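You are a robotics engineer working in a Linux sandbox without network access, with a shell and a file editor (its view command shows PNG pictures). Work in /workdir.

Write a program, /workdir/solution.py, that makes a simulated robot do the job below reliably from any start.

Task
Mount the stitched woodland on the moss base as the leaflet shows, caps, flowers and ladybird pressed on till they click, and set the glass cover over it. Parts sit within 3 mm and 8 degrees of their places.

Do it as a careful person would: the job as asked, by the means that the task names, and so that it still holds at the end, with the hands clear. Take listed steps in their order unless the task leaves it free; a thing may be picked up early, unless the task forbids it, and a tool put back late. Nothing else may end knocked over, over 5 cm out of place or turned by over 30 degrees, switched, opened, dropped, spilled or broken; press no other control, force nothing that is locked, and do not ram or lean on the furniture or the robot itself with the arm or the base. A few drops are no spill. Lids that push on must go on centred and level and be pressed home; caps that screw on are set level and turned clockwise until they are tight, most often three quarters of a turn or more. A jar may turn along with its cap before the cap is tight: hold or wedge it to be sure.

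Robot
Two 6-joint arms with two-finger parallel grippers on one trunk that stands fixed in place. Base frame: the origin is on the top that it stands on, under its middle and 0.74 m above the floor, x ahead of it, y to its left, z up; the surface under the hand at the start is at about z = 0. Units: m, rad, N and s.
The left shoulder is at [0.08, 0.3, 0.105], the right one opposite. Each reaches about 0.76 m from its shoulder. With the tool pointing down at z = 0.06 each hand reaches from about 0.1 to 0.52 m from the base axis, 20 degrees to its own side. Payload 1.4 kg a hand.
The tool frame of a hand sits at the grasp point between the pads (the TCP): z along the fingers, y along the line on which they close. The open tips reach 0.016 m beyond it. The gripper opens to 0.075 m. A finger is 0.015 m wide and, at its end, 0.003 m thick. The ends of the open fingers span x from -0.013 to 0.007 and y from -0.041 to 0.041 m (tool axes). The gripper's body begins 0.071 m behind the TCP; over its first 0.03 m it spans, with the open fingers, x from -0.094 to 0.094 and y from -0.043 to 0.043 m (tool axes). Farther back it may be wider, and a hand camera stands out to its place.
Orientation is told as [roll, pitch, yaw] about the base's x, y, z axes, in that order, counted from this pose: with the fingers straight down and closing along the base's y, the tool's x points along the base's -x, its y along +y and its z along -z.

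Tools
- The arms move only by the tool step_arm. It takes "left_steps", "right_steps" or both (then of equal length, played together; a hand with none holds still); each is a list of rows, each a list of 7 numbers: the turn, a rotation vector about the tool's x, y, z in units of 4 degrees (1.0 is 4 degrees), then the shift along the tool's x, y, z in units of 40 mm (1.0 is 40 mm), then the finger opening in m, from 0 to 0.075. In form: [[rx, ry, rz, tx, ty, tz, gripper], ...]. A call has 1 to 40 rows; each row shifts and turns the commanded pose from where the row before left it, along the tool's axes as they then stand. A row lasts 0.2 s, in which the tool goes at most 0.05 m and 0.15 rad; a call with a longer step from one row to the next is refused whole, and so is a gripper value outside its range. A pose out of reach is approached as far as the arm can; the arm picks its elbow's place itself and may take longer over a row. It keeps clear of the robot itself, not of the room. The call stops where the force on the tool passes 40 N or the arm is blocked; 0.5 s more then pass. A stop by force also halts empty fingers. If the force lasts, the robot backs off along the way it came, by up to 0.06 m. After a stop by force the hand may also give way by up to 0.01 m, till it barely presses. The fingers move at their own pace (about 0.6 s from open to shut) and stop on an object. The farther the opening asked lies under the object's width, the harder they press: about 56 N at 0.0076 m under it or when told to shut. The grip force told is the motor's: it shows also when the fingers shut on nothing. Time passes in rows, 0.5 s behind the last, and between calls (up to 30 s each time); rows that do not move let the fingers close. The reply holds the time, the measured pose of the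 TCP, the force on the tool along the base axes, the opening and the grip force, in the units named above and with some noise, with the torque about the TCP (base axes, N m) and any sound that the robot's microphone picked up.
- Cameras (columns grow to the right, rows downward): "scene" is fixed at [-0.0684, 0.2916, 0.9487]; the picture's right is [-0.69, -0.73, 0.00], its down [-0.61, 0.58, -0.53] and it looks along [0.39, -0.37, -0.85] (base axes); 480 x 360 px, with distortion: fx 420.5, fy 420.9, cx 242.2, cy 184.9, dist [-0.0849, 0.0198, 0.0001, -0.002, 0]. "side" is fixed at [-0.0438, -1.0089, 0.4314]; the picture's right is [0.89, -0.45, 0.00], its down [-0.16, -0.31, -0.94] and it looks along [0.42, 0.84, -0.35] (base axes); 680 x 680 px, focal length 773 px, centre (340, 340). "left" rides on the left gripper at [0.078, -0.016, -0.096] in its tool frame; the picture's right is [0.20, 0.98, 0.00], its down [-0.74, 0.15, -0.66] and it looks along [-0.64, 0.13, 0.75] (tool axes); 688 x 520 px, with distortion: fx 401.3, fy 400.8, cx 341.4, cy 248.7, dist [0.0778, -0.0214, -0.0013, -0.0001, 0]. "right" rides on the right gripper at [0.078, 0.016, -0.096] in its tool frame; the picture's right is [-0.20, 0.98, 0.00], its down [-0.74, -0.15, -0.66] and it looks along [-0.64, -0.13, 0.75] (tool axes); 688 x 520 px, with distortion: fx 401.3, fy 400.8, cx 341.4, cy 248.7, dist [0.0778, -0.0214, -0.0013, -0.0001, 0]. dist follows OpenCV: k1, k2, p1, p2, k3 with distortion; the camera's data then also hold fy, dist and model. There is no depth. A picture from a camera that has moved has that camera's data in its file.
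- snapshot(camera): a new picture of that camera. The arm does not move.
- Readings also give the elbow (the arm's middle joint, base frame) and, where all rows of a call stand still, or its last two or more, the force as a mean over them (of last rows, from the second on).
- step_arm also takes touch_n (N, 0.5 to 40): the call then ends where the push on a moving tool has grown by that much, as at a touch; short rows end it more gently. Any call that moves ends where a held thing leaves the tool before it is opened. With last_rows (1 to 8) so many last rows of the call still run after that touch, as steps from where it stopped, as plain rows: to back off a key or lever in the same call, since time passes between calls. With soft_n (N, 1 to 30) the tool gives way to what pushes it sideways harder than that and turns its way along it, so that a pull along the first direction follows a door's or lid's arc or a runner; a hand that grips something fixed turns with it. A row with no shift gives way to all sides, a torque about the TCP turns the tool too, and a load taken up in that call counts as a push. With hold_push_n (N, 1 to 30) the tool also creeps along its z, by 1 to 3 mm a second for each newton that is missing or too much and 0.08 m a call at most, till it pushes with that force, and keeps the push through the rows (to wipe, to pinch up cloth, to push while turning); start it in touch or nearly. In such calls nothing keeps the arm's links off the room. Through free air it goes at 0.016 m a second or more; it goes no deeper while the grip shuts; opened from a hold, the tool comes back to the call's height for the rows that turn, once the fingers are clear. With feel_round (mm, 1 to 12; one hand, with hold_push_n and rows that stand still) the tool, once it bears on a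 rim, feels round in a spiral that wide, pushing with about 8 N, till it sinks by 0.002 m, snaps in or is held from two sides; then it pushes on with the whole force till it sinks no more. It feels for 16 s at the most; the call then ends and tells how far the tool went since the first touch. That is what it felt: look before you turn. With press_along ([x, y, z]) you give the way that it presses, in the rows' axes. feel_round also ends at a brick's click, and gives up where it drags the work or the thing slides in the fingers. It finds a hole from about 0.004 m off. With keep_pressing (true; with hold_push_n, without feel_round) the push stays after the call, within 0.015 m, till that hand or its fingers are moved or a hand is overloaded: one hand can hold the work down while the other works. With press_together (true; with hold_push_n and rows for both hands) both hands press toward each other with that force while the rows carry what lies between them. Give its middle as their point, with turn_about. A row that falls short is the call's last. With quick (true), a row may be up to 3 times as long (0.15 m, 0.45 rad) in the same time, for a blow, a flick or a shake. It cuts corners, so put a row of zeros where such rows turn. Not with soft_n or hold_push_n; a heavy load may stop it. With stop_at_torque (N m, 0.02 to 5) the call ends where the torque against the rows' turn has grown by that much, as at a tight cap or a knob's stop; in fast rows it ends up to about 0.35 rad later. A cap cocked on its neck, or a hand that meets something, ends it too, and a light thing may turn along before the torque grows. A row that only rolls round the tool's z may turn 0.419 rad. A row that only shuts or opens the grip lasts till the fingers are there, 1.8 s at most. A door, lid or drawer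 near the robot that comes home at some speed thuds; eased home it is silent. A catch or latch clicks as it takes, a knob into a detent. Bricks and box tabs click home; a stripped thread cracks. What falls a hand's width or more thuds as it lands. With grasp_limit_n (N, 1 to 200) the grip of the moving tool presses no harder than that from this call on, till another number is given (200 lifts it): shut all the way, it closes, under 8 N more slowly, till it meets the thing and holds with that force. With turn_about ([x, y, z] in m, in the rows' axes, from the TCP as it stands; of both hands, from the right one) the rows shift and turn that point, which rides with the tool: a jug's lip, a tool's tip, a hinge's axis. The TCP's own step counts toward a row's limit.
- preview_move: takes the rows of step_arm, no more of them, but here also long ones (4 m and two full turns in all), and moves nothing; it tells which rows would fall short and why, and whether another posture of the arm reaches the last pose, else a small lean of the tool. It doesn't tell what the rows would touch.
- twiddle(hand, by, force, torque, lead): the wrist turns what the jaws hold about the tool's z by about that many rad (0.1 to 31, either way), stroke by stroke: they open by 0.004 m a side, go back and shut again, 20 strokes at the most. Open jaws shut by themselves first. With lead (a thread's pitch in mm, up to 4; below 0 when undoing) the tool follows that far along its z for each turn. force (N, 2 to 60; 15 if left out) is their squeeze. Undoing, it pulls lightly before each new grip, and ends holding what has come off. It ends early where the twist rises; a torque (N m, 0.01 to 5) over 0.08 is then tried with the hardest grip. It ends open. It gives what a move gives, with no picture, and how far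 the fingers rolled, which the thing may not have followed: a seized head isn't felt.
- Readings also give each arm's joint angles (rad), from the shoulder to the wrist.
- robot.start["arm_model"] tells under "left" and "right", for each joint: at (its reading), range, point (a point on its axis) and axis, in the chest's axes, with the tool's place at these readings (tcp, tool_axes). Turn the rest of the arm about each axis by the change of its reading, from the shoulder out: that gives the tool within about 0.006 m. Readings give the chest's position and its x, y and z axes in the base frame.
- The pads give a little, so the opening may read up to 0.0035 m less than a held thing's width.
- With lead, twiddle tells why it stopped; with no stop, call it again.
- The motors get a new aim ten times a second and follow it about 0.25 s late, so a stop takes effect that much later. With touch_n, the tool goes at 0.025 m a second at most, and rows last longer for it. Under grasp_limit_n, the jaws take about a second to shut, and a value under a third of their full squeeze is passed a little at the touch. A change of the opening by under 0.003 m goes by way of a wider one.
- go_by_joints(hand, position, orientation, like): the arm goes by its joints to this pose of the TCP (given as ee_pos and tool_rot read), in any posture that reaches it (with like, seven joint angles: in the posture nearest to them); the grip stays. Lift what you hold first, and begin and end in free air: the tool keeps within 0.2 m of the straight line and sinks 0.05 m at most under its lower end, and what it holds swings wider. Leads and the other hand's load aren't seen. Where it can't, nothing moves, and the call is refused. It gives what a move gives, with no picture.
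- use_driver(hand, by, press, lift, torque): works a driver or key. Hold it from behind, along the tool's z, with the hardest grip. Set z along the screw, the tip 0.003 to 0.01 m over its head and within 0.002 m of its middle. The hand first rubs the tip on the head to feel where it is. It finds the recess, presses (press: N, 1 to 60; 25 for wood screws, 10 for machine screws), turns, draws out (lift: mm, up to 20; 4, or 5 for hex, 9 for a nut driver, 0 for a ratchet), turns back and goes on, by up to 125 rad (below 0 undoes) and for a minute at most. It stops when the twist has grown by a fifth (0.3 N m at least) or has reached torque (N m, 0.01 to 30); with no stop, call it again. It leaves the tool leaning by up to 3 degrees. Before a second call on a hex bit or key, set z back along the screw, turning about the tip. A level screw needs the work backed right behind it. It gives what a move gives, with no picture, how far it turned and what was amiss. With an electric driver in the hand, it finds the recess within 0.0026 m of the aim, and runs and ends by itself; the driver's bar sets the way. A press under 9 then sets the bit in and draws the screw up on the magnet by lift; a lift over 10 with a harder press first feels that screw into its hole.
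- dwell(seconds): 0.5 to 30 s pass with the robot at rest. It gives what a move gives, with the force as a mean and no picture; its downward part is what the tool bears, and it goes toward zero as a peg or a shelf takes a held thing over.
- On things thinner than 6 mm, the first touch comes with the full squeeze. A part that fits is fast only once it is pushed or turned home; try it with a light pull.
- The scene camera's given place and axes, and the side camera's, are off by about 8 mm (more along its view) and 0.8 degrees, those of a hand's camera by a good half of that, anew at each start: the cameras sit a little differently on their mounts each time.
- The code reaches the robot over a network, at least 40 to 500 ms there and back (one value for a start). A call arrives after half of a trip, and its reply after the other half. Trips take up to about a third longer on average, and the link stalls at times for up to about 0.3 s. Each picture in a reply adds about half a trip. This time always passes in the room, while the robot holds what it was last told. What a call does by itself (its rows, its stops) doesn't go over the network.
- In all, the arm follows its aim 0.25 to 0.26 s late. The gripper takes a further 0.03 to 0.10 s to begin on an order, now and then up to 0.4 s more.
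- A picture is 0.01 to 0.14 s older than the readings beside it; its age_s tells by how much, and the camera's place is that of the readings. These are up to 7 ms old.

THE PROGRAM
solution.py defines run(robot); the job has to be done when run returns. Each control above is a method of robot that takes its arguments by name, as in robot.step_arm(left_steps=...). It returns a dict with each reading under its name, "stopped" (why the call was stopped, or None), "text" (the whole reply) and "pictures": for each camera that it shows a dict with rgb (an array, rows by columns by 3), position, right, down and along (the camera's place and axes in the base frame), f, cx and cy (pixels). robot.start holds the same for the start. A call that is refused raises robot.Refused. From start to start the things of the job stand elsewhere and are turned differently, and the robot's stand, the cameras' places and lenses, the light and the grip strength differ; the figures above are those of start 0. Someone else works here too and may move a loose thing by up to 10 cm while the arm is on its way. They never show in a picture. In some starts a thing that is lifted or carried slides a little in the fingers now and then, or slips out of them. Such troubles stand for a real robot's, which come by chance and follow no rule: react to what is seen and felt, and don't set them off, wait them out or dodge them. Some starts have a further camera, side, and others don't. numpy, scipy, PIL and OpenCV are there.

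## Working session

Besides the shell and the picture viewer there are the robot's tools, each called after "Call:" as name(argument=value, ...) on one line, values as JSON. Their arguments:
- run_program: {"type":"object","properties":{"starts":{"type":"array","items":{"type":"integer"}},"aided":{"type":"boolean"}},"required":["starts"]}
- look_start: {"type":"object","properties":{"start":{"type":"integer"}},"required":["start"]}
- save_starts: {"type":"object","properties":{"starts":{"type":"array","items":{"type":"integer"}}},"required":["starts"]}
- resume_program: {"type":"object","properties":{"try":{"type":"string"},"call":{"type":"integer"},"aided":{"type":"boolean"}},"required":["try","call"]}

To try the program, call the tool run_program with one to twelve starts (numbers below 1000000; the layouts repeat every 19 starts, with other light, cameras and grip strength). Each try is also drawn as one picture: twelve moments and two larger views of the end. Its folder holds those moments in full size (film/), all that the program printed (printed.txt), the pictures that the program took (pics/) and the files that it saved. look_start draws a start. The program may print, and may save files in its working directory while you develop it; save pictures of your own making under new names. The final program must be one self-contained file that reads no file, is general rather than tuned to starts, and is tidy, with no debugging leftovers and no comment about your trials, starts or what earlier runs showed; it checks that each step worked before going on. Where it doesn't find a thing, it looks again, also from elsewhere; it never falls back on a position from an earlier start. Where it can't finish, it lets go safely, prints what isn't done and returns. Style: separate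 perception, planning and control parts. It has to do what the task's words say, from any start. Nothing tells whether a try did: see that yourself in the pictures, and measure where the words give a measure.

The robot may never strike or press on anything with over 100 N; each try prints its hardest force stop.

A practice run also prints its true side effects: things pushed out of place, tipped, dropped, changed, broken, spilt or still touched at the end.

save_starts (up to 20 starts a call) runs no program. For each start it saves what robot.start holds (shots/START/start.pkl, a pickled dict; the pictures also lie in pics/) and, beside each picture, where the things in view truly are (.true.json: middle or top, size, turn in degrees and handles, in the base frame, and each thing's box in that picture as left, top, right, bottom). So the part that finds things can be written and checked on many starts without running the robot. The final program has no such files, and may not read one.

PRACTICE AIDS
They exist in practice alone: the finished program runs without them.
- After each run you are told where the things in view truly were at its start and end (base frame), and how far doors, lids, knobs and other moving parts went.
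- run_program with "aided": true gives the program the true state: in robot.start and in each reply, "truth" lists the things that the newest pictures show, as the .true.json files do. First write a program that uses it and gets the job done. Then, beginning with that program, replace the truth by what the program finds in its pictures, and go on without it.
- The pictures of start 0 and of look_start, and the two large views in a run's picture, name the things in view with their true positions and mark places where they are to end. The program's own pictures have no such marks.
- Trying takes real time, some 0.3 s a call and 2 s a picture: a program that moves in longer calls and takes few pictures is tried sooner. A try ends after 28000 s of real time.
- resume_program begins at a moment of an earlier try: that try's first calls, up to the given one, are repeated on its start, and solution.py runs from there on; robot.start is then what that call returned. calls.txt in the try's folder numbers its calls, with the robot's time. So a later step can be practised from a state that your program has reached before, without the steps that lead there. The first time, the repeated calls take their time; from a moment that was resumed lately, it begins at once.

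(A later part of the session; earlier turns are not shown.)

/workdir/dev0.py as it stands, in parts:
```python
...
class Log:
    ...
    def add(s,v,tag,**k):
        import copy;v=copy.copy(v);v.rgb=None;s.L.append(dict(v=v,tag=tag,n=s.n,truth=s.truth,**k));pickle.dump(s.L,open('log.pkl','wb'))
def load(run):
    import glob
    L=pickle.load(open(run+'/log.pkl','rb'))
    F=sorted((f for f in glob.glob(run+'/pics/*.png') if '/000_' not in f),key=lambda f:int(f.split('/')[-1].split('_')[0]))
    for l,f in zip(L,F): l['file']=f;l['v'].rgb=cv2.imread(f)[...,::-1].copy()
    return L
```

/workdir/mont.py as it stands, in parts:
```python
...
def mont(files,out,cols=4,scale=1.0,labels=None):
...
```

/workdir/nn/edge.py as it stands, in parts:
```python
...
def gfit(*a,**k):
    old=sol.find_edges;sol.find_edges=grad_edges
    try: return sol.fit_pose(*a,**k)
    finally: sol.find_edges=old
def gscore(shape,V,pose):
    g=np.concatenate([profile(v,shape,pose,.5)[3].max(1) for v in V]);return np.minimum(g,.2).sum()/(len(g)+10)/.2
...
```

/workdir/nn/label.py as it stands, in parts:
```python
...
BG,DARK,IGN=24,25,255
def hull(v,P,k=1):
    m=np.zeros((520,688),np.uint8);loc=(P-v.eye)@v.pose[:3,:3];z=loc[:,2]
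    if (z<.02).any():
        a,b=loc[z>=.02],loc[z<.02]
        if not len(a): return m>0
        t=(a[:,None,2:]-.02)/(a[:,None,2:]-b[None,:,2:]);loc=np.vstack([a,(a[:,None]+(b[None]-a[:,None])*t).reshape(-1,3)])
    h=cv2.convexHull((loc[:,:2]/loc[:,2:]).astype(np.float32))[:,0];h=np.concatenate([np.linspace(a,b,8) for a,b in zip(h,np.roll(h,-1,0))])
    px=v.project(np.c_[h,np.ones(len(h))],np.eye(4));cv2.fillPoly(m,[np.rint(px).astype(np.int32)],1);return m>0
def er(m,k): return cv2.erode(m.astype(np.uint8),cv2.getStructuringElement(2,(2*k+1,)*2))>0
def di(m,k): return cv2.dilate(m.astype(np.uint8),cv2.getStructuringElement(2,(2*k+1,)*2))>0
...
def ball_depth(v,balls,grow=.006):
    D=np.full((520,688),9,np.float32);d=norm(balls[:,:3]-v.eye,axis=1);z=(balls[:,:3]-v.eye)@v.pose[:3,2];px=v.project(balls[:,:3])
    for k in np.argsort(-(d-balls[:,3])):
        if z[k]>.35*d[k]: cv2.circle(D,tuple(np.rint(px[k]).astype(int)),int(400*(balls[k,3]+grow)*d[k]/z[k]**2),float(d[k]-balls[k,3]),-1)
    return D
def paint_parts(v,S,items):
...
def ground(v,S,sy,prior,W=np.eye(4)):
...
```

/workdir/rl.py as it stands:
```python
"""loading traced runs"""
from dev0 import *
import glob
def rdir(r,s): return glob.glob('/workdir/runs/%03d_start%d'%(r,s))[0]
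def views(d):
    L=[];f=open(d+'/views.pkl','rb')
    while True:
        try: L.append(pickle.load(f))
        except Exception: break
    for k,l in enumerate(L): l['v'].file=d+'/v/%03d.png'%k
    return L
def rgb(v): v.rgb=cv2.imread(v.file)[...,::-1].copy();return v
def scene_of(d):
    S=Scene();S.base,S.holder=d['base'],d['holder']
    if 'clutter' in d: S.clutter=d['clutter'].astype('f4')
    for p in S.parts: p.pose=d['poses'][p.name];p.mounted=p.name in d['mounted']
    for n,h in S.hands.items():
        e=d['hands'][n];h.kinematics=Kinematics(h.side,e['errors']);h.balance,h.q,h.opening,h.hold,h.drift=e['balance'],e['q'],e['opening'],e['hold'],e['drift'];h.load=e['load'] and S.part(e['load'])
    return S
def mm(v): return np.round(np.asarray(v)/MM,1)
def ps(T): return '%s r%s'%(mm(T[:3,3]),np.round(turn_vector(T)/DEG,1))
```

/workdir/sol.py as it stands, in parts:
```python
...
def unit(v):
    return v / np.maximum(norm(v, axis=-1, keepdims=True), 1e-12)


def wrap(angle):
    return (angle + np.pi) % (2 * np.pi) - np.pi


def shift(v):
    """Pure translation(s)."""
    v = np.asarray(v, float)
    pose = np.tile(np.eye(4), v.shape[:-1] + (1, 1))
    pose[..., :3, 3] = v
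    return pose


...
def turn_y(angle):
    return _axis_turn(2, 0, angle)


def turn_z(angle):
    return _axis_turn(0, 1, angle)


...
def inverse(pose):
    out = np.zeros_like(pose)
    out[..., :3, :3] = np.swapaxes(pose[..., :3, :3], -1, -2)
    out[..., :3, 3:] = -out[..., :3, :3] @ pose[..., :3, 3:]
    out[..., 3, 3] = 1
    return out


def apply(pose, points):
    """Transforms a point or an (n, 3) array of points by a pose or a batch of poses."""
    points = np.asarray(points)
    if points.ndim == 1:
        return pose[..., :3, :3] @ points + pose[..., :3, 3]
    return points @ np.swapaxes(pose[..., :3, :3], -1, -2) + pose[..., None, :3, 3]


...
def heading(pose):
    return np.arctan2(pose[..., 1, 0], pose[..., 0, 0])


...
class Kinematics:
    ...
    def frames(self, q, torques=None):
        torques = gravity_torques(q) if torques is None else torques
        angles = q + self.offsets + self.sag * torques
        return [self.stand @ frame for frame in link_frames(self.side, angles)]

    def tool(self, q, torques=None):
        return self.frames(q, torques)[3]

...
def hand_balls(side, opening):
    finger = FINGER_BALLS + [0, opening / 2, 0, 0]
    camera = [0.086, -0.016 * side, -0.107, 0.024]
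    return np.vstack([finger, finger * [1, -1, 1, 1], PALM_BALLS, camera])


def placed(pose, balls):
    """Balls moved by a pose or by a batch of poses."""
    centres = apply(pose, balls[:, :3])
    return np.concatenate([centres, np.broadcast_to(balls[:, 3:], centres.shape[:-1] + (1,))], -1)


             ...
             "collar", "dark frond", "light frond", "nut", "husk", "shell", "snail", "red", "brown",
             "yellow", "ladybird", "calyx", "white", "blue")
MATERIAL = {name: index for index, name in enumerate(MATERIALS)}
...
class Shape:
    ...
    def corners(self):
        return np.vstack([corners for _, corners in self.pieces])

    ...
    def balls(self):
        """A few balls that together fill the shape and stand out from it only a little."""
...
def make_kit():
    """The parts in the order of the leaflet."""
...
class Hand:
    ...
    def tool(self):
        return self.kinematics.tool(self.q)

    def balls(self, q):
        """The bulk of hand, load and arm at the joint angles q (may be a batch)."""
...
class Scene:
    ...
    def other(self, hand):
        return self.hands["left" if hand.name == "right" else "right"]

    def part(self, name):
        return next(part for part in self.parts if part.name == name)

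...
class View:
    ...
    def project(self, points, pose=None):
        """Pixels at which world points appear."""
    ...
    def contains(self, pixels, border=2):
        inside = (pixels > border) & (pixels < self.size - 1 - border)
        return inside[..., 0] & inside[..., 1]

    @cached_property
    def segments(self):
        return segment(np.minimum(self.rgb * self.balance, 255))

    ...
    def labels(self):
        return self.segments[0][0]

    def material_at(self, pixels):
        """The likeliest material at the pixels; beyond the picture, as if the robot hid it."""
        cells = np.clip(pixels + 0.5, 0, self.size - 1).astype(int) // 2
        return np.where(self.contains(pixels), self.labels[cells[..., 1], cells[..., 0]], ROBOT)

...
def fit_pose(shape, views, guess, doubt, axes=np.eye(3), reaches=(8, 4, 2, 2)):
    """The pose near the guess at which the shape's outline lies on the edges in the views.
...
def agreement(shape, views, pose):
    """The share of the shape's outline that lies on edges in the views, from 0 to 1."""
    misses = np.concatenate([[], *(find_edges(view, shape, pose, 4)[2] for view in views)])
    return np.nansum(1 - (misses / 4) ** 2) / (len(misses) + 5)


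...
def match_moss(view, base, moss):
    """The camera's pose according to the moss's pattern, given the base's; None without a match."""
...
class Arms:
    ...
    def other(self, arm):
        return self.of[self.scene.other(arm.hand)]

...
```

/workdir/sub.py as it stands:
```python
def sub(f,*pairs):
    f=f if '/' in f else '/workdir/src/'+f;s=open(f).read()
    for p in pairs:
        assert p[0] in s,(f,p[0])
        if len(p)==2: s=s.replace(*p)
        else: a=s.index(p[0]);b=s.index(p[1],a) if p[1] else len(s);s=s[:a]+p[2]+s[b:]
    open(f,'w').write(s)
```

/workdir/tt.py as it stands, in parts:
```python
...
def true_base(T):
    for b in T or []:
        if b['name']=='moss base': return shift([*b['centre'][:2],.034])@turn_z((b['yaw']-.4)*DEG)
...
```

```bash
cd /workdir && cat nn/train.py nn/pack.py t_seg.py ov.py; ls runs; du -sh runs/013*
```

```text
"""python3 nn/train.py OUT STEPS LR INIT|- real files(name:weight)..."""
import sys;sys.path.insert(0,'/workdir')
from dev0 import *
from numpy.lib.stride_tricks import sliding_window_view as swv
import ctypes;ctypes.CDLL('libc.so.6').mallopt(-3,1<<30);ctypes.CDLL('libc.so.6').mallopt(-1,1<<30)
rng=np.random.default_rng();f32=np.float32;N=96;K=24
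LAY=[(3,12,24),(1,96,32),(3,32,32),(1,128,48),(3,48,48),(1,192,40),(3,40,40),(1,40,48),(3,48,32),(3,32,24),(3,24,32),(3,48,48),(3,40,40),(3,48,48),(3,32,32),(1,32,K)]
ORDER=[0,1,2,3,4,11,5,6,12,7,13,8,14,9,10,15]
LUT=(np.log(np.arange(256)+16.)-4.8).astype(f32);MIX=np.array([[.6,.6,.6],[3,-3,0],[0,3,-3]],f32)
def prep(rgb): return cv2.transform(cv2.LUT(rgb,LUT),MIX)
def cols(x):
    n,h,w,c=x.shape;p=np.zeros((n,h+2,w+2,c),f32);p[:,1:-1,1:-1]=x
    return swv(p,(3,3,c),(1,2,3)).reshape(-1,9*c)
def s2d(x): n,h,w,c=x.shape;return x.reshape(n,h//2,2,w//2,2*c).swapaxes(2,3).reshape(n,h//2,w//2,4*c)
def d2s(x): n,h,w,c=x.shape;return x.reshape(n,h,w,2,c//2).swapaxes(2,3).reshape(n,2*h,2*w,c//4)
def up(x): return x.repeat(2,2).repeat(2,1)
def dn(g): g=g[:,::2]+g[:,1::2];return g[:,:,::2]+g[:,:,1::2]
def net(W,x,G=None):
    T={}
    def L(i,x,relu=True):
        c=cols(x) if LAY[i][0]==3 else x.reshape(-1,x.shape[-1]);y=c@W[i][:-1];y+=W[i][-1]
        if relu: np.maximum(y,0,out=y)
        if G: T[i]=(c,y if relu else None)
        return y.reshape(*x.shape[:3],-1)
    def B(i,g):
        c,y=T[i];s=g.shape;g=g.reshape(-1,s[-1])
        if y is not None: g=g*(y>0)
        G[i][:-1]+=c.T@g;G[i][-1]+=np.ones(len(g),f32)@g;k,ci,co=LAY[i]
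        if i: return (g@W[i][:-1].T if k==1 else cols(g.reshape(s))@W[i][:-1].reshape(9,ci,co)[::-1].swapaxes(1,2).reshape(-1,ci)).reshape(*s[:3],-1)
    R=lambda i,x:x+L(i,x);RB=lambda i,g:g+B(i,g)
    a=L(0,s2d(x));b=R(2,L(1,s2d(a)));c=R(11,R(4,L(3,s2d(b))));d=R(12,R(6,L(5,s2d(c))))
    out=L(15,L(10,a+up(L(9,R(14,b+up(L(8,R(13,c+up(L(7,d))))))))),False)
    def back(g):
        ga=B(10,B(15,g));gb=RB(14,B(9,dn(ga)));gc=RB(13,B(8,dn(gb)));gd=B(7,dn(gc))
        gc+=d2s(B(5,RB(6,RB(12,gd))));gb+=d2s(B(3,RB(4,RB(11,gc))));ga+=d2s(B(1,RB(2,gb)));B(0,ga)
    return out,back
HARD=np.zeros((256,K),f32);HARD[:K]=np.eye(K)/4
def grad(out,lab):
    z=np.ascontiguousarray(out.reshape(-1,K).T);z-=z.max(0);np.maximum(z,-30,out=z);p=np.exp(z,out=z);p/=p.sum(0)
    l=s2d(lab[...,None]).reshape(-1,4).T;i=np.arange(p.shape[1]);g=p*((l!=255).sum(0)*.25).astype(f32);loss=0
    for r in l:
        k=r<K;g[r[k],i[k]]-=.25;loss-=np.log(p[r[k],i[k]]).sum()/4
    for code,S in((24,[0,1,2,3,4]),(25,[0,4])):
        w=((l==code).sum(0)*.25).astype(f32);g[S]-=p[S]*(w/p[S].sum(0))
    pl=((l>4)&(l<K)).any(0);g*=np.maximum(np.where(pl,f32(1),f32(.4)),np.minimum(20*p[5:].sum(0),1))
    return np.ascontiguousarray(g.T).reshape(out.shape),loss/len(i)
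class Data:
    def __init__(s,files):
        s.R=[np.memmap(f.split(':')[0],np.uint8,'r').reshape(-1,520,688,4) for f in files];w=np.array([float(f.split(':')[1]) for f in files]);s.w=w/w.sum();s.info={}
        s.S=[(a[1],cv2.imdecode(a[2],0)) for a in pickle.load(open('/workdir/nn/sprites.pkl','rb'))]
    def get(s):
        U=rng.uniform;r=rng.choice(len(s.R),p=s.w);k=rng.integers(len(s.R[r]));R=np.asarray(s.R[r][k])
        if (r,k) not in s.info:
            q=R[::4,::4];t=q[(q[...,3]==1)&(q[...,0]>=q[...,1])][:,:3];t=np.median(t,0) if len(t)>50 else np.array([180,153,117.])
            if t[0]>250: t=np.maximum(t,t[2]*np.array([1.45,1.27,1]))
            s.info[r,k]=(t/[225,188,140],[rng.permutation(np.argwhere(q[...,3]==c))[:12]*4 for c in np.unique(q[...,3]) if 4<c<K for _ in range({8:5,16:2,6:2,5:2,9:2}.get(c,1))])
        gain,spots=s.info[r,k];real=len(spots) and U()<.68;n=N if U()<.6 else int(N*U(.7,1.4))
        for _ in range(3):
            y,x=rng.choice(spots[rng.integers(len(spots))])-n//2+rng.integers(-30,30,2) if real else (rng.integers(-20,540-n),rng.integers(-20,708-n))
            y,x=min(max(y,0),520-n),min(max(x,0),688-n);C=R[y:y+n,x:x+n];l=C[::12,::12,3]
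            if real or ((l==4)|(l==255)).mean()<.7 and ((l==1).mean()<.97 or U()<.5): break
        im=C[...,:3].astype(f32);lab=C[...,3].copy()
        if n!=N: im=cv2.resize(im,(N,N));lab=cv2.resize(lab,(N,N),interpolation=cv2.INTER_NEAREST_EXACT)
        sig=U(.3,1.);noise=np.empty((N,N,3),f32);cv2.randn(noise.reshape(N,-1),0,1);noise=cv2.GaussianBlur(noise+noise[...,:1]*f32(U(0,1.5)),(3,3),U(.3,.7));grain=noise*f32(U(0,3.5));gain=gain*np.exp(rng.normal(-.03,.1))
        def over(rgb,a,shadow):
            nonlocal im
            if shadow:
                sh=cv2.resize(cv2.GaussianBlur(cv2.warpAffine(a,np.array([[.25,0,U(-1,1)-.37],[0,.25,U(-1,1)-.37]]),(N//4,N//4)),(0,0),U(.4,2.5)),(N,N));im*=(1-f32(shadow)*sh)[...,None]
            a=a[...,None];im=im*(1-a)+rgb+grain*a
        if U()<.07:
            rad=U(50,300);an=U(0,7);asp=U(.25,1);yy,xx=np.mgrid[:N,:N].astype(f32)-f32(U(10,86));t=U(0,7)
            u=xx*f32(np.cos(an))+yy*f32(np.sin(an))+f32(rad*np.cos(t));v=(yy*f32(np.cos(an))-xx*f32(np.sin(an)))/f32(asp)+f32(rad*np.sin(t));h=np.hypot(u,v)+.01;d=(h-rad)*h/(np.hypot(u,v/asp)+.01);w=rad/94*1.5
            a=cv2.GaussianBlur(np.clip(w+.5-abs(d),0,1),(0,0),sig);sh=U(.6,1.05)+U(0,.6)*np.exp(-(d/w*1.5)**2)*(.5+.5*np.sin(u/rad*5+an))**2;hz=U(0,.3)
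            over(((a*sh)[...,None]*([165,112,30]*gain)*(1-hz)+a[...,None]*hz*170*gain).astype(f32),a,U(0,.4));lab[abs(d)<w]=6
        c=U(15,81,2);sc=np.exp(U(np.log(.7),np.log(3.8)))/3
        for j in range(rng.choice([0,0,0,1] if real else [0,1,1,2,2,3,4])):
            S,Ls=s.S[rng.integers(len(s.S))];h,w=S.shape[:2];z=sc*U(.85,1.15);c=U(10,86,2) if U()<.6 else c+rng.normal(0,50*sc,2)
            M=cv2.getRotationMatrix2D((0,0),U(0,360),z);M[:,2]=c-M[:,:2]@[w/2,h*U(.1,.9)]
            if z<.8: S=cv2.GaussianBlur(S,(0,0),.35/z)
            P=cv2.GaussianBlur(cv2.warpAffine(S,M,(N,N)).astype(f32),(0,0),sig);M[:,2]-=M[:,:2]@[.25,.25];M[:,:2]/=2;l=cv2.warpAffine(Ls,M,(N,N),flags=cv2.INTER_NEAREST)
            over(P[...,:3]*(1.275*gain).astype(f32),np.ascontiguousarray(P[...,3])/255,U(0,.55) if U()<.7 else 0);lab=np.where(l>0,l,lab)
        if not real and U()<.25:
            F=np.asarray(s.R[0][rng.integers(len(s.R[0]))])[150:350,240:440]
            for j in range(rng.integers(1,3)):
                M=cv2.getRotationMatrix2D((0,0),U(0,360),U(.6,1.3));M[:,2]=c+rng.normal(0,22,2)-M[:,:2]@[100,60];a=cv2.GaussianBlur(cv2.warpAffine((F[...,3]==4).astype(f32),M,(N,N)),(0,0),sig+.3)
                over(cv2.warpAffine(cv2.erode(F[...,:3],None),M,(N,N))*a[...,None],a,U(0,.4));lab[a>.5]=4
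        if U()<.25: im=cv2.GaussianBlur(im,(0,0),U(.4,1.))
        m=np.eye(3)+(np.eye(3)-1/3)*rng.normal(0,.05);m=m*np.exp(rng.normal(0,.11)+rng.normal(0,.018,3))[:,None]
        im=cv2.transform(im,np.c_[m,np.full(3,rng.normal(0,4))])+noise[::-1]*f32(max(U(-2,3),0));im=np.clip(im,0,255).astype(np.uint8)
        if U()<.5: im,lab=im[::-1],lab[::-1]
        if U()<.5: im,lab=im[:,::-1],lab[:,::-1]
        if U()<.5: im,lab=im.swapaxes(0,1),lab.T
        return np.ascontiguousarray(im),lab
def ortho(g):
    x=g/(norm(g)+1e-12);t=x.shape[0]>x.shape[1];x=x.T if t else x
    for _ in range(5): a=x@x.T;x=3.4445*x+(-4.775*a+2.0315*a@a)@x
    return x.T if t else x
def grow(W): return W if len(W)==len(LAY) else W[:11]+[rng.normal(0,.002,(k*k*a+1,b)).astype(f32) for k,a,b in LAY[11:15]]+W[11:]
if __name__=='__main__':
    name,steps,lr0,init=sys.argv[1],int(sys.argv[2]),float(sys.argv[3]),sys.argv[4];D=Data(sys.argv[5:])
    W=grow(pickle.load(open(init,'rb'))) if init!='-' else [np.vstack([rng.normal(0,(1.2/(k*k*a))**.5,(k*k*a,b)),np.zeros(b)]).astype(f32) for k,a,b in LAY]
    Mo=[w*0 for w in W];V=[w*0 for w in W];t0=time.time();acc=[]
    for it in range(1,steps+1):
        G=[w*0 for w in W]
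        for mb in range(8):
            b=[D.get() for _ in range(2)];out,back=net(W,np.array([prep(x[0]) for x in b]),G);g,l=grad(out,np.array([x[1] for x in b]));back(g);acc.append(l)
        lr=lr0*min(it/100,1,(steps-it+1)/steps/.7);gn=np.sqrt(sum((g*g).sum() for g in G))
        for i,(w,g,m,v) in enumerate(zip(W,G,Mo,V)):
            g/=gn;m+=.08*(g-m);v+=.01*(g*g-v);u=m/(np.sqrt(v/(1-.99**it))+1e-9)
            if i<len(W)-1: u[:-1]=ortho((.92*m+.08*g)[:-1])*(.25*max(w.shape)**.5)
            else: u*=2
            w[:-1]*=1-lr*.03;w-=lr*u
        if it%250==0 or it==20: print(it,round(time.time()-t0),np.mean(acc).round(4),flush=True);acc=[];pickle.dump(W,open(name,'wb'))
import sys,pickle,zlib,base64,numpy as np
W=pickle.load(open(sys.argv[1],'rb'));b=b''
for w in [W[i] for i in [0,1,2,3,4,11,5,6,12,7,13,8,14,9,10,15]]:
    s=np.maximum(abs(w[:-1]).max(0)/127,w[:-1].std(0)/(9 if w.size>4000 else 25)).astype('<f2');b+=s.tobytes()+w[-1].astype('<f2').tobytes()+np.clip(np.rint(w[:-1]/s),-127,127).astype(np.int8).tobytes()
t=base64.b85encode(zlib.compress(b,9)).decode()
open('/workdir/src/99_weights.py','w').write('# The layers of the segmenter, in the form that segmenter_layers reads.\nSEGMENTER_WEIGHTS = """\n'+'\n'.join(t[i:i+100] for i in range(0,len(t),100))+'\n"""\n');print(len(t))
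from rl import *
from ov import PAL
r,s=map(int,sys.argv[1:3]);L=views(rdir(r,s));T=[]
for k in map(int,sys.argv[3:]):
    l=L[k];v=rgb(l['v']);v.balance=L[-1]['state']['hands'][v.hand]['balance']
    a=v.rgb[:300,144:544,::-1].copy();cv2.putText(a,'%d %s'%(k,l['tag'][-14:]),(3,14),0,.5,(0,255,255));T.append(np.vstack([a,PAL[v.labels].repeat(2,0).repeat(2,1)[:300,144:544,::-1]]))
cv2.imwrite('v/a.png',np.vstack([np.hstack(T[i:i+4]) for i in range(0,len(T),4)]))
from dev0 import *
sys.path.insert(0,'/workdir/nn')
from mont import mont
PAL=np.array([[60,60,60],[200,180,140],[110,70,50],[120,190,60],[0,0,0],[0,255,255],[255,200,0],[255,0,255],[255,255,255],[0,255,0],[0,90,90],[0,120,0],[170,255,80],[255,140,0],[90,0,120],[200,90,90],[150,150,255],[255,0,0],[150,60,0],[255,255,0],[255,100,160],[0,200,150],[220,220,255],[0,0,255],[130,130,130],[30,30,90]]+[[255,120,120]]*230,np.uint8)
def tile(v,shape,pose,S=200,seg=True,lines=True,half=None):
    rgb=v.rgb if v.rgb is not None and v.rgb.size else cv2.imread(v.file)[...,::-1]
    px=v.project(apply(pose,shape.corners));c=(px.min(0)+px.max(0))/2;h=half or max(np.ptp(px,axis=0).max()*.62,14);z=S/2/h
    M=np.array([[z,0,S/2-z*c[0]],[0,z,S/2-z*c[1]]]);out=[]
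    P,pix,n,m=outline(v,shape,pose)
    for im in [rgb]+([PAL[v.labels].repeat(2,0).repeat(2,1)] if seg else []):
        t=cv2.warpAffine(np.ascontiguousarray(im[...,::-1]),M,(S,S),flags=cv2.INTER_CUBIC if im is rgb else cv2.INTER_NEAREST)
        if lines:
          for p,nn in zip(pix,n):
            a=p*z+M[:,2];cv2.line(t,tuple(np.rint(a).astype(int)),tuple(np.rint(a).astype(int)),(255,255,0) if im is rgb else (255,0,0))
        out.append(t)
    return np.vstack(out)
002_start0
003_start0
004_start17
004_start2
004_start4
005_start4
006_start0
006_start1
006_start11
006_start12
006_start13
006_start14
006_start16
006_start18
006_start3
006_start5
006_start6
006_start7
007_start2
007_start7
008_start3
008_start7
009_start7
010_start7
011_start0
011_start1
011_start5
012_start0
012_start1
012_start5
013_start0
013_start2
013_start3
383M	runs/013_start0
605M	runs/013_start2
825M	runs/013_start3
```

View /workdir/start0/pics/000_side.png

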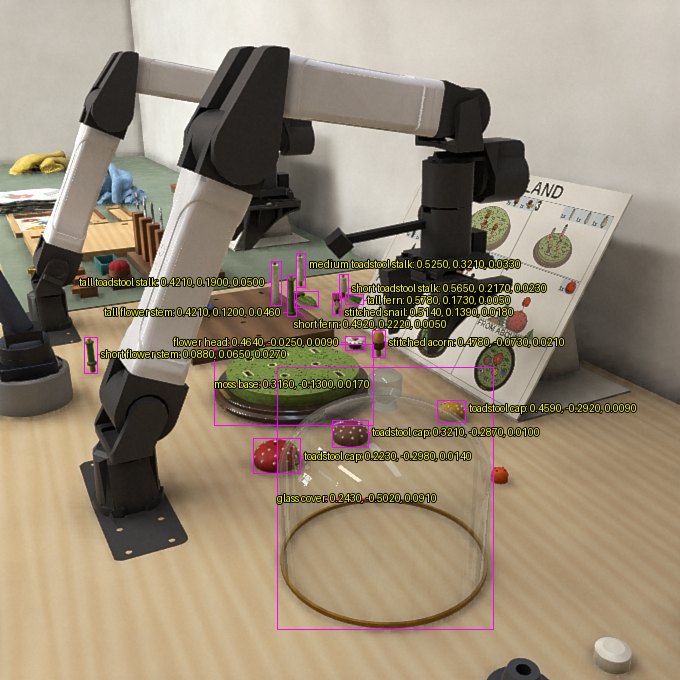

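```bash
cd /workdir && cat > t_l0.py <<'E'
from rl import *
import collections
for s in (0,2,3):
    L=views(rdir(13,s));print(s,len(L),collections.Counter(l['tag'] for l in L).most_common(12))
    print(collections.Counter((h['load']) for l in L for h in l['state']['hands'].values()))
for t in L[300]['truth']: print(t)
E
python3 t_l0.py
```

```text
0 413 [('/mount', 300), ('/pick', 30), ('/survey', 28), ('/hand_over', 22), ('/survey/calibrate', 12), ('/survey/seek', 12), ('/recover/seek', 8), ('/set_down', 1)]
Counter({None: 245, 'outer acorn': 217, 'snail': 98, 'yellow cap': 44, 'tall stem': 34, 'tall fern': 31, 'brown cap': 31, 'short fern': 28, 'short stem': 28, 'inner acorn': 15, 'short stalk': 14, 'medium stalk': 14, 'white flower': 14, 'blue flower': 13})
2 667 [('/mount', 588), ('/survey', 28), ('/pick', 15), ('/survey/calibrate', 12), ('/survey/seek', 12), ('/hand_over', 7), ('/recover/seek', 5)]
Counter({None: 531, 'short fern': 272, 'tall stalk': 110, 'outer acorn': 109, 'tall stem': 109, 'tall fern': 88, 'short stem': 86, 'inner acorn': 29})
3 820 [('/mount', 694), ('/recover/seek', 31), ('/survey', 28), ('/pick', 25), ('/hand_over', 18), ('/survey/calibrate', 12), ('/survey/seek', 12)]
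Counter({None: 806, 'tall stem': 220, 'short stalk': 110, 'yellow cap': 110, 'medium stalk': 91, 'short fern': 90, 'inner acorn': 77, 'outer acorn': 43, 'short stem': 38, 'tall fern': 28, 'snail': 16, 'tall stalk': 11})
{'name': 'moss base', 'centre': [0.313, -0.012, 0.017], 'size': [0.212, 0.212, 0.034], 'yaw': -84.0, 'tilt': 0, 'foot_top_z': [0.0, 0.034]}
{'name': 'stitched snail', 'centre': [0.266, 0.121, 0.014], 'size': [0.04, 0.014, 0.036], 'yaw': 9.0, 'tilt': 136, 'foot_top_z': [-0.013, 0.042]}
{'name': 'stitched acorn', 'centre': [0.265, 0.038, 0.043], 'size': [0.02, 0.02, 0.042], 'yaw': 56.0, 'tilt': 83, 'foot_top_z': [0.029, 0.058]}
{'name': 'stitched acorn', 'centre': [0.264, -0.061, 0.043], 'size': [0.02, 0.02, 0.042], 'yaw': 157.0, 'tilt': 0, 'foot_top_z': [0.022, 0.064]}
{'name': 'tall fern', 'centre': [0.551, 0.333, 0.005], 'size': [0.033, 0.012, 0.099], 'yaw': -149.0, 'tilt': 93, 'foot_top_z': [-0.003, 0.013]}
{'name': 'short fern', 'centre': [0.463, 0.099, 0.005], 'size': [0.033, 0.012, 0.081], 'yaw': -2.0, 'tilt': 93, 'foot_top_z': [-0.003, 0.013]}
{'name': 'short toadstool stalk', 'centre': [0.295, -0.03, 0.066], 'size': [0.017, 0.017, 0.045], 'yaw': -163.0, 'tilt': 2, 'foot_top_z': [0.043, 0.089]}
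{'name': 'medium toadstool stalk', 'centre': [0.187, 0.225, 0.033], 'size': [0.017, 0.017, 0.065], 'yaw': -35.0, 'tilt': 0, 'foot_top_z': [0.0, 0.065]}
{'name': 'tall toadstool stalk', 'centre': [0.421, 0.34, 0.05], 'size': [0.017, 0.017, 0.087], 'yaw': -90.0, 'tilt': 0, 'foot_top_z': [0.006, 0.093]}
{'name': 'short flower stem', 'centre': [0.51, 0.472, 0.027], 'size': [0.014, 0.014, 0.053], 'yaw': -175.0, 'tilt': 0, 'foot_top_z': [0.0, 0.053]}
{'name': 'tall flower stem', 'centre': [0.421, 0.27, 0.046], 'size': [0.014, 0.014, 0.079], 'yaw': -90.0, 'tilt': 0, 'foot_top_z': [0.006, 0.085]}
{'name': 'glass cover', 'centre': [0.264, -0.378, 0.091], 'size': [0.19, 0.19, 0.181], 'yaw': -95.0, 'tilt': 0, 'foot_top_z': [0.0, 0.181]}
{'name': 'toadstool cap', 'centre': [0.439, -0.371, 0.009], 'size': [0.034, 0.034, 0.018], 'yaw': -177.0, 'tilt': 0, 'foot_top_z': [0.0, 0.018]}
{'name': 'toadstool cap', 'centre': [0.339, -0.212, 0.01], 'size': [0.042, 0.042, 0.02], 'yaw': 88.0, 'tilt': 0, 'foot_top_z': [0.0, 0.02]}
{'name': 'toadstool cap', 'centre': [0.111, -0.126, 0.014], 'size': [0.052, 0.052, 0.027], 'yaw': -136.0, 'tilt': 0, 'foot_top_z': [0.0, 0.027]}
{'name': 'flower head', 'centre': [0.392, 0.197, 0.027], 'size': [0.03, 0.03, 0.017], 'yaw': -139.0, 'tilt': 0, 'foot_top_z': [0.018, 0.035]}
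```

```bash
cd /workdir && cat > t_l1.py <<'E'
from rl import *
from mont import mont
ims=[]
for s,n in ((0,8),(2,12),(3,16)):
    L=views(rdir(13,s))
    for k in np.linspace(70,len(L)-1,n).astype(int):
        a=cv2.imread(L[k]['v'].file);cv2.putText(a,'%d/%d'%(s,k),(3,34),0,1.2,(0,255,255),2);ims.append(a)
mont(ims,'v/a.png',6,.42)
E
python3 t_l1.py; cat mont.py
```

```text
import sys,cv2,numpy as np
def mont(files,out,cols=4,scale=1.0,labels=None):
    ims=[cv2.imread(f) if isinstance(f,str) else f for f in files]
    ims=[cv2.resize(i,None,fx=scale,fy=scale,interpolation=cv2.INTER_AREA if scale<1 else cv2.INTER_CUBIC) for i in ims]
    h=max(i.shape[0] for i in ims);w=max(i.shape[1] for i in ims)
    rows=(len(ims)+cols-1)//cols
    M=np.zeros((rows*h,cols*w,3),np.uint8)
    for k,i in enumerate(ims):
        i=i.copy()
        l=labels[k] if labels else (files[k][-28:] if isinstance(files[k],str) else str(k))
        cv2.putText(i,l,(3,12),0,0.4,(0,0,0),3);cv2.putText(i,l,(3,12),0,0.4,(0,255,255),1)
        M[k//cols*h:k//cols*h+i.shape[0],k%cols*w:k%cols*w+i.shape[1]]=i
    cv2.imwrite(out,M)
if __name__=='__main__':
    mont(sys.argv[4:],sys.argv[1],int(sys.argv[2]),float(sys.argv[3]))
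```

View /workdir/v/a.png

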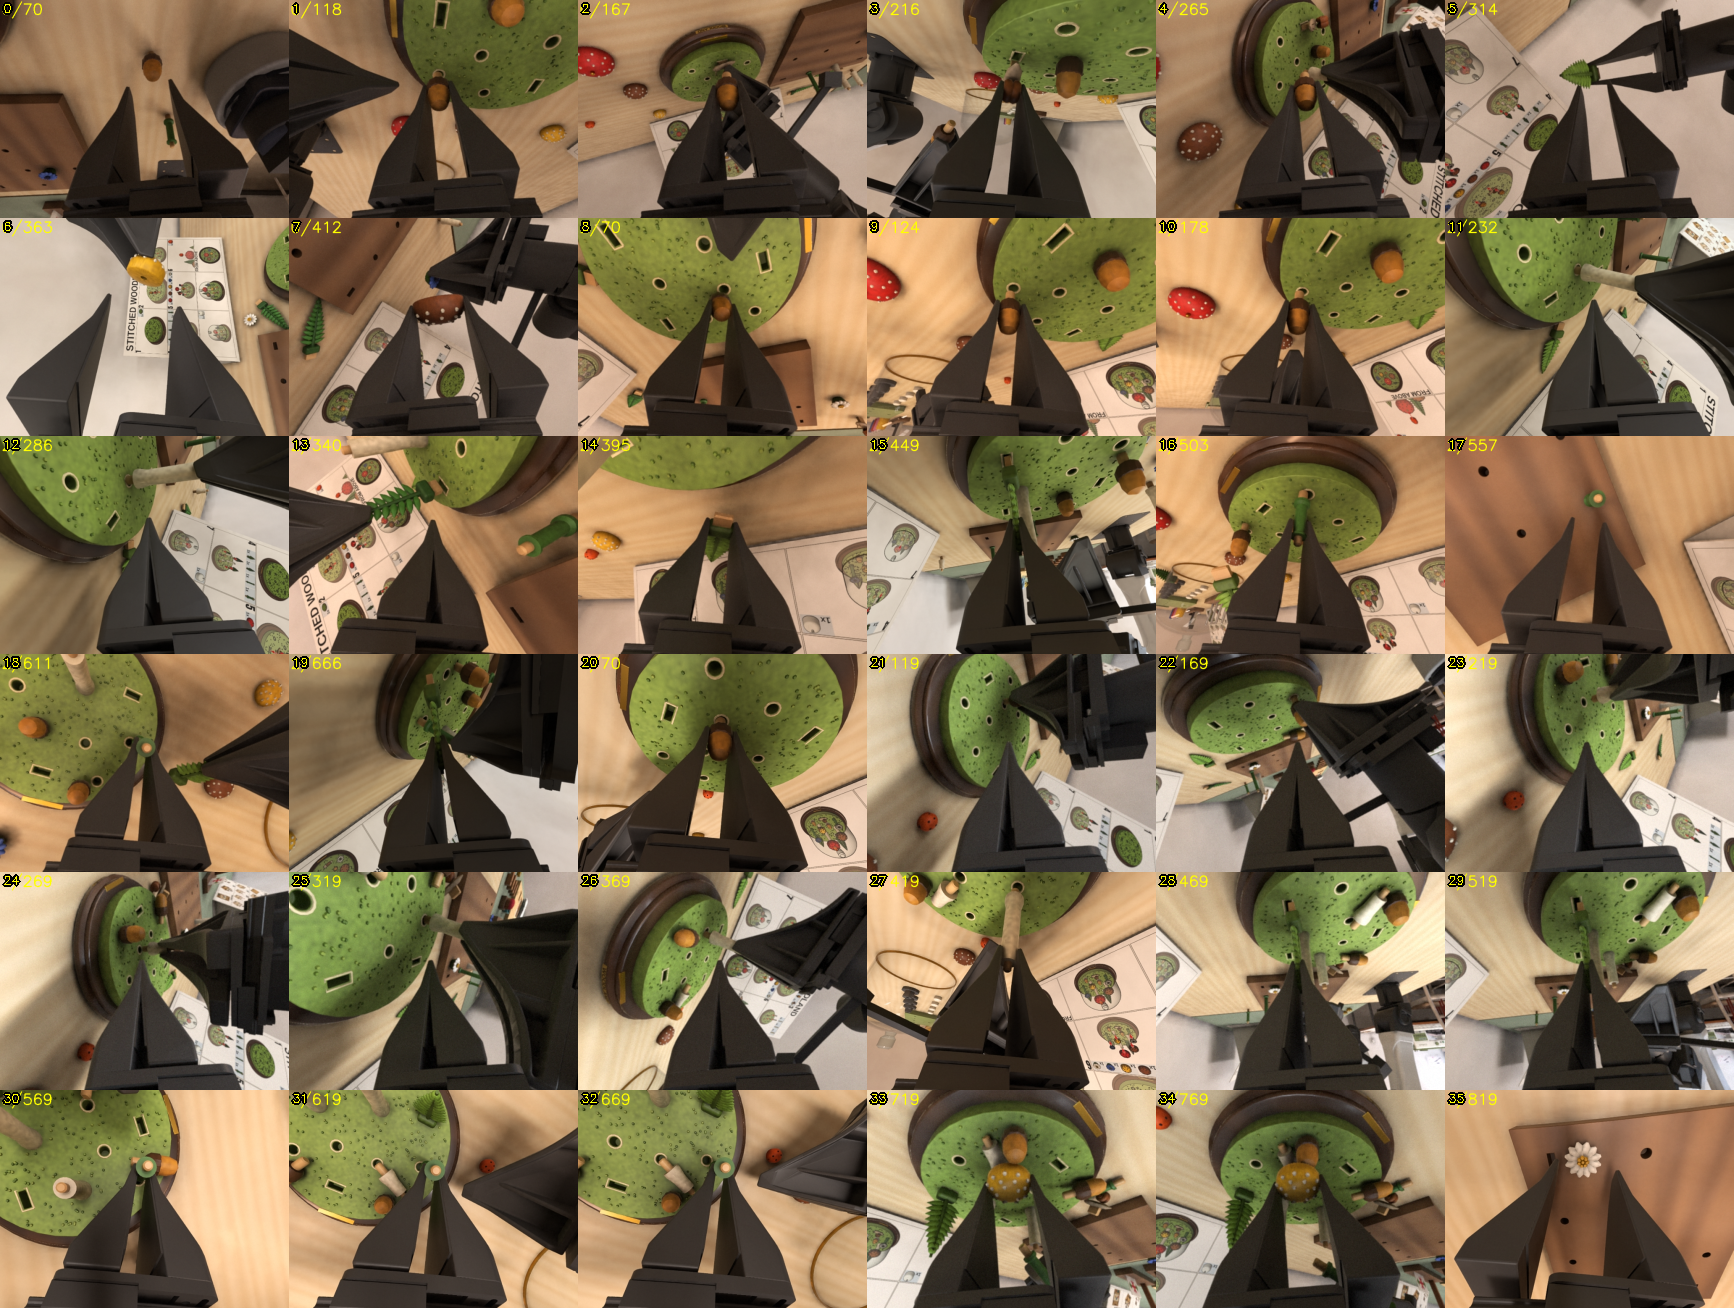

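```bash
cd /workdir && cat > nn/lab3.py <<'E'
"""python3 nn/lab3.py OUT run start [maxn] : self-label a traced, aided run"""
import sys;sys.path.insert(0,'/workdir/nn')
from label import *
from rl import *
from tt import true_base
fixed=np.array([[.06,s*.3,z,.045] for s in(1,-1) for z in(.03,.07,.11,.15)]+[[-.32*max(z-.06,0),0,z,.042] for z in np.arange(.02,.5,.03)])
KIT=make_kit()
def poses_of(t,sh,W,n=24):
    out=[]
    for az in np.arange(n if t['tilt']>1 else 1)*2*np.pi/n:
        R=turn_z(az)@turn_y(t['tilt']*DEG);c=R@turn_z(np.arange(360)*DEG);R=c[abs(wrap(heading(c)-t['yaw']*DEG)).argmin()]
        if abs(wrap(heading(R)-t['yaw']*DEG))<.1 or sh.is_round: out.append(W@shift(t['centre'])@R@shift(-sh.middle))
    return np.array(out)
def hits(v,sh,P):
    pr=[(m,c.mean(0)+.33*np.ptp(c,axis=0)*w) for m,c in sh.pieces for w in (X,-X,Y,-Y,Z,-Z,0*Z)];m,p=(np.array(c) for c in zip(*pr));s=v.material_at(v.project(apply(P,p)))
    return (s==m).sum(1)+np.isin(s,m).sum(1)*.5+(s>4).sum(1)*.5+(s==4).sum(1)*.4
def keep_list(L,thr):
    K=[];seen={}
    for k,l in enumerate(L):
        if not os.path.exists(l['v'].file): continue
        a=cv2.imread(l['v'].file,cv2.IMREAD_REDUCED_COLOR_4)[:75].astype(np.int16);P=seen.setdefault(l['v'].hand,[])
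        if all(abs(a-p).mean()>thr for p in P[-25:]): P.append(a);K.append(k)
    return K
def label(l,v,W,moss,sy):
    S=scene_of(l['state']);T=l['truth'];B=true_base(T);S.holder=W@shift([.337,sy-.035,0]);S.base=W@B if B is not None else label.base;label.base=S.base
    for n,h in S.hands.items(): h.kinematics=label.kin[n]
    own=S.hands[v.hand];oh=S.other(own);own.q=v.q;v.pose=own.tool@own.kinematics.mount
    RDo=ball_depth(v,placed(own.tool,hand_balls(own.side,v.opening)[:-1]),.002);ob=replace(oh,load=None).balls(oh.q);nl=sum(map(len,LINK_BALLS))
    RDh=np.minimum(RDo,ball_depth(v,ob[:-nl],.007));RDl=ball_depth(v,np.vstack([ob[-nl:],fixed,placed(own.kinematics.frames(v.q)[0],LINK_BALLS[0])]),.012);RD=np.minimum(RDh,RDl)
    p=match_moss(v,S.base,moss);A=np.eye(4) if p is None else v.pose@inverse(p);S.base=A@S.base
    net=v.labels.repeat(2,0).repeat(2,1);v.doubt=.05;items=[];unsure=[];lost=np.zeros((520,688),bool);cand=[]
    for t in T:
        ps_=[p for p in KIT if abs(t['size'][2]-p.shape.height)<.0007 and abs(t['size'][0]-np.ptp(p.shape.corners[:,0]))<.0035]
        if ps_:
            Wt=A@W if norm(apply(W,np.array(t['centre']))-S.base[:3,3])<.14 else W
            c=[(p,poses_of(t,p.shape,Wt)) for p in ps_];c=[(p,P,hits(v,p.shape,P)) for p,P in c if len(P)]
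            if c:
                p,P,h=max(c,key=lambda c:c[2].max()-(0 if S.part(c[0].name).pose is None else 20*min(norm(S.part(c[0].name).middle-t['centre']),.1)));cand.append((p,P[h.argmax()],t))
    for p in S.parts:
        if p.pose is not None and p.shape.kind in('ladybird','flower') and not any(c[0].shape.kind==p.shape.kind and (c[0].name==p.name or norm(c[1][:3,3]-p.pose[:3,3])<.02) for c in cand):
            hd=[h for h in S.hands.values() if h.load is p];cand.append((p,hd[0].tool@hd[0].hold if hd else p.pose,None))
    known=set()
    for p,g,t in cand:
        sh=p.shape
        if not v.contains(v.project(apply(g,sh.corners)),-20).any(): continue
        if sh.kind=='cover': f=fit_pose(sh,[v],g,np.array([3,3,2,.5,.5,1]),reaches=(5,3,2));items.append((sh,f));unsure+=[(sh,f,1.5)]*int(agreement(sh,[v],f)<.5);continue
        r=1.5+min(t['tilt'],40)/8 if t else 4
        f=fit_pose(sh,[v],g,np.array([2,2,2,r,r,r]),reaches=(5,3,1.5));a=agreement(sh,[v],f);f2=gfit(sh,[v],f,np.array([1,1,1,r/2,r/2,r/2]),reaches=(1.2,.8));g2=gscore(sh,[v],f2)
        if a>.5 or (a>.3 and g2>.6): items.append((sh,f2));known.add(p.name)
        elif t and (t['tilt']<8 or a>.25): items.append((sh,f2 if a>.15 else g));unsure.append((*items[-1],1 if a>.25 else 2.5))
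        else: lost|=hull(v,apply(g,sh.middle)+unit(np.random.normal(size=(150,3)))*(norm(sh.corners-sh.middle,axis=1).max()+.004))
    g=ground(v,S,sy,None,W);P,D=paint_parts(v,S,items);f=g['f'];L=np.full_like(net,BG);free=RD>8
    L[er(g['base'],3)&(free|(net==3))&~((net==4)&di(~free,25)&(g['gb']<.15))]=3;L[er(g['hold'],4)&(net==2)]=2;L[g['open']&er(net==1,1)]=1
    dark=(f.max(-1)<75)&(abs(g['rg']-.08)<.14)&(abs(g['gb']-.08)<.17);L[(RDh<9)&(net==4)&(dark|(RDo<9))&(L!=3)]=4
    m=(P>0);amb=RDh<D+.01;ok=m&(~amb|(net==P)|(net!=4)&~di(dark,1));L[m&~ok&~((net==4)&(f.max(-1)<90))]=IGN;L[ok]=P[ok];L[ok&(net==4)&dark]=IGN
    L[di(m,2)&(RDl<cv2.erode(D,np.ones((5,5))))&(net!=L)]=IGN
    for sh,pose,w in unsure:
        k=int(w*MM*400/norm(apply(pose,sh.middle)-v.eye)+1.5);z=di(hull(v,apply(pose,sh.corners)),k);K=cv2.getStructuringElement(2,(2*k+1,)*2)
        L[z&(cv2.dilate(P,K)!=cv2.erode(P,K))&(L!=4)]=IGN
    L[lost&(L!=4)]=IGN
    for name,ms in(('ladybird',(20,17)),('blue flower',(23,)),('white flower',(22,))):
        if name not in known: L[di(er(np.isin(net,ms)&~di(m,3),1),9)&~m&(g['x']<.62)]=IGN
    return L
if __name__=='__main__':
    d=rdir(int(sys.argv[2]),int(sys.argv[3]));L=views(d);K=keep_list(L,float(os.environ.get('THR',9)));print(len(K),'of',len(L),flush=True)
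    if len(sys.argv)>4: K=[K[i] for i in np.linspace(0,len(K)-1,int(sys.argv[4])).astype(int)]
    end=L[-1]['state'];first=next(l for l in L if l['state']['base'] is not None);B0=next(true_base(l['truth']) for l in L[L.index(first)::-1]+L if true_base(l['truth']) is not None)
    W=first['state']['base']@inverse(B0);label.base=first['state']['base'];label.kin={n:h.kinematics for n,h in scene_of(end).hands.items()}
    moss=pickle.load(open(d+'/cache.pkl' if os.path.exists(d+'/cache.pkl') else 'cache/%s.pkl'%sys.argv[3],'rb'))['moss']
    import json,glob;sy=[t['centre'][1] for l in L for t in l['truth'] if t['name']=='tall toadstool stalk'][0]
    out=open(sys.argv[1],'ab');show=[]
    for i,k in enumerate(K):
        l=L[k];v=rgb(l['v']);v.rgb=np.clip(v.rgb*end['hands'][v.hand]['balance']+.5,0,255).astype(np.uint8);v.balance=np.ones(3,'f4');v.__dict__.pop('segments',None)
        lab=label(l,v,W,moss,sy);out.write(np.dstack([v.rgb,lab]).tobytes())
        if i%max(len(K)//12,1)==0: show+=[v.rgb[:330,100:580,::-1],PAL[lab][:330,100:580,::-1]]
        v.rgb=v.F=None;v.__dict__.pop('segments',None)
    mont(show[:24],'v/a.png',6,.62)
E
time python3 nn/lab3.py /dev/null 13 3 12
```

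```text
697 of 820
real	0m20.037s
user	0m19.498s
sys	0m0.602s
```

View /workdir/v/a.png

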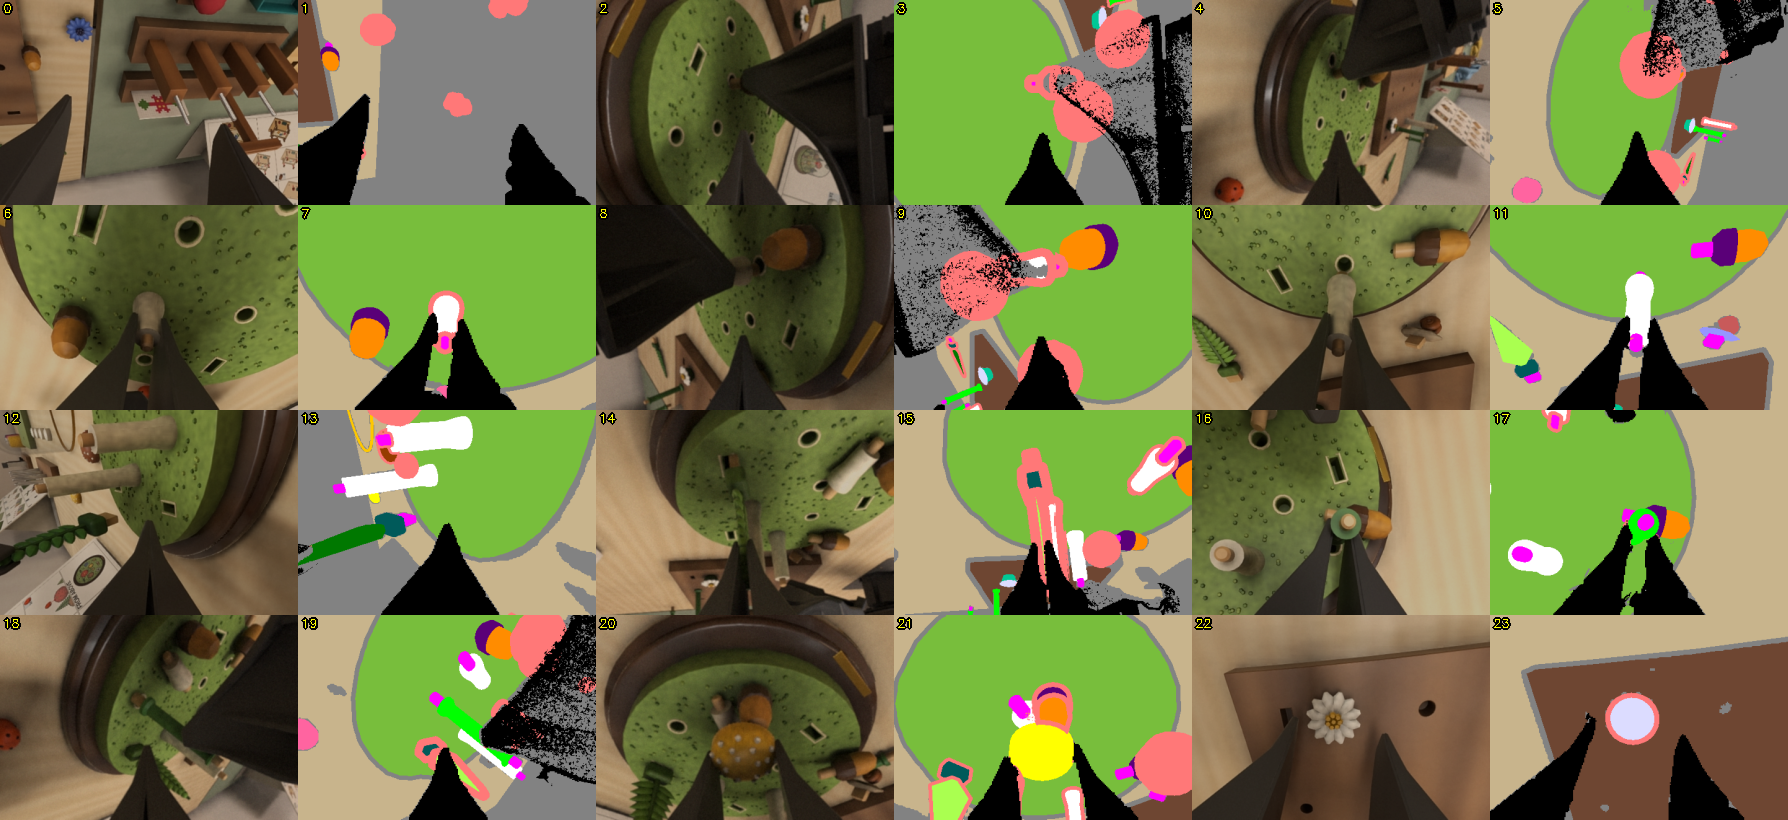

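```bash
cd /workdir && python3 - <<'E'
from sub import sub
sub('/workdir/nn/lab3.py',
("    dark=(f.max(-1)<75)&","    L[di(m,2)&(RDl","""    b=cv2.GaussianBlur(f,(0,0),1.3)+6;dark=(f.max(-1)<80)&(abs(np.log(b[...,0]/b[...,1])-.06)<.16)&(abs(np.log(b[...,1]/b[...,2])-.08)<.17);L[(RDh<9)&(net==4)&(dark|(RDo<9)|er(net==4,4))&(L!=3)]=4
    m=(P>0);amb=RDh<D+.01;ok=m&(~amb|(net==P)|(net!=4)&~dark);L[m&~ok&~((net==4)&dark)]=IGN;L[ok]=P[ok];L[ok&(net==4)&dark]=IGN
"""))
E
rm -f nn/real3*.u8; (THR=13 python3 nn/lab3.py nn/real3a.u8 13 3 210 > tmp/l3.log 2>&1 &) ; time THR=13 python3 nn/lab3.py nn/real3b.u8 13 2 170
```

```text
335 of 667
real	1m33.434s
user	1m28.873s
sys	0m3.294s
```

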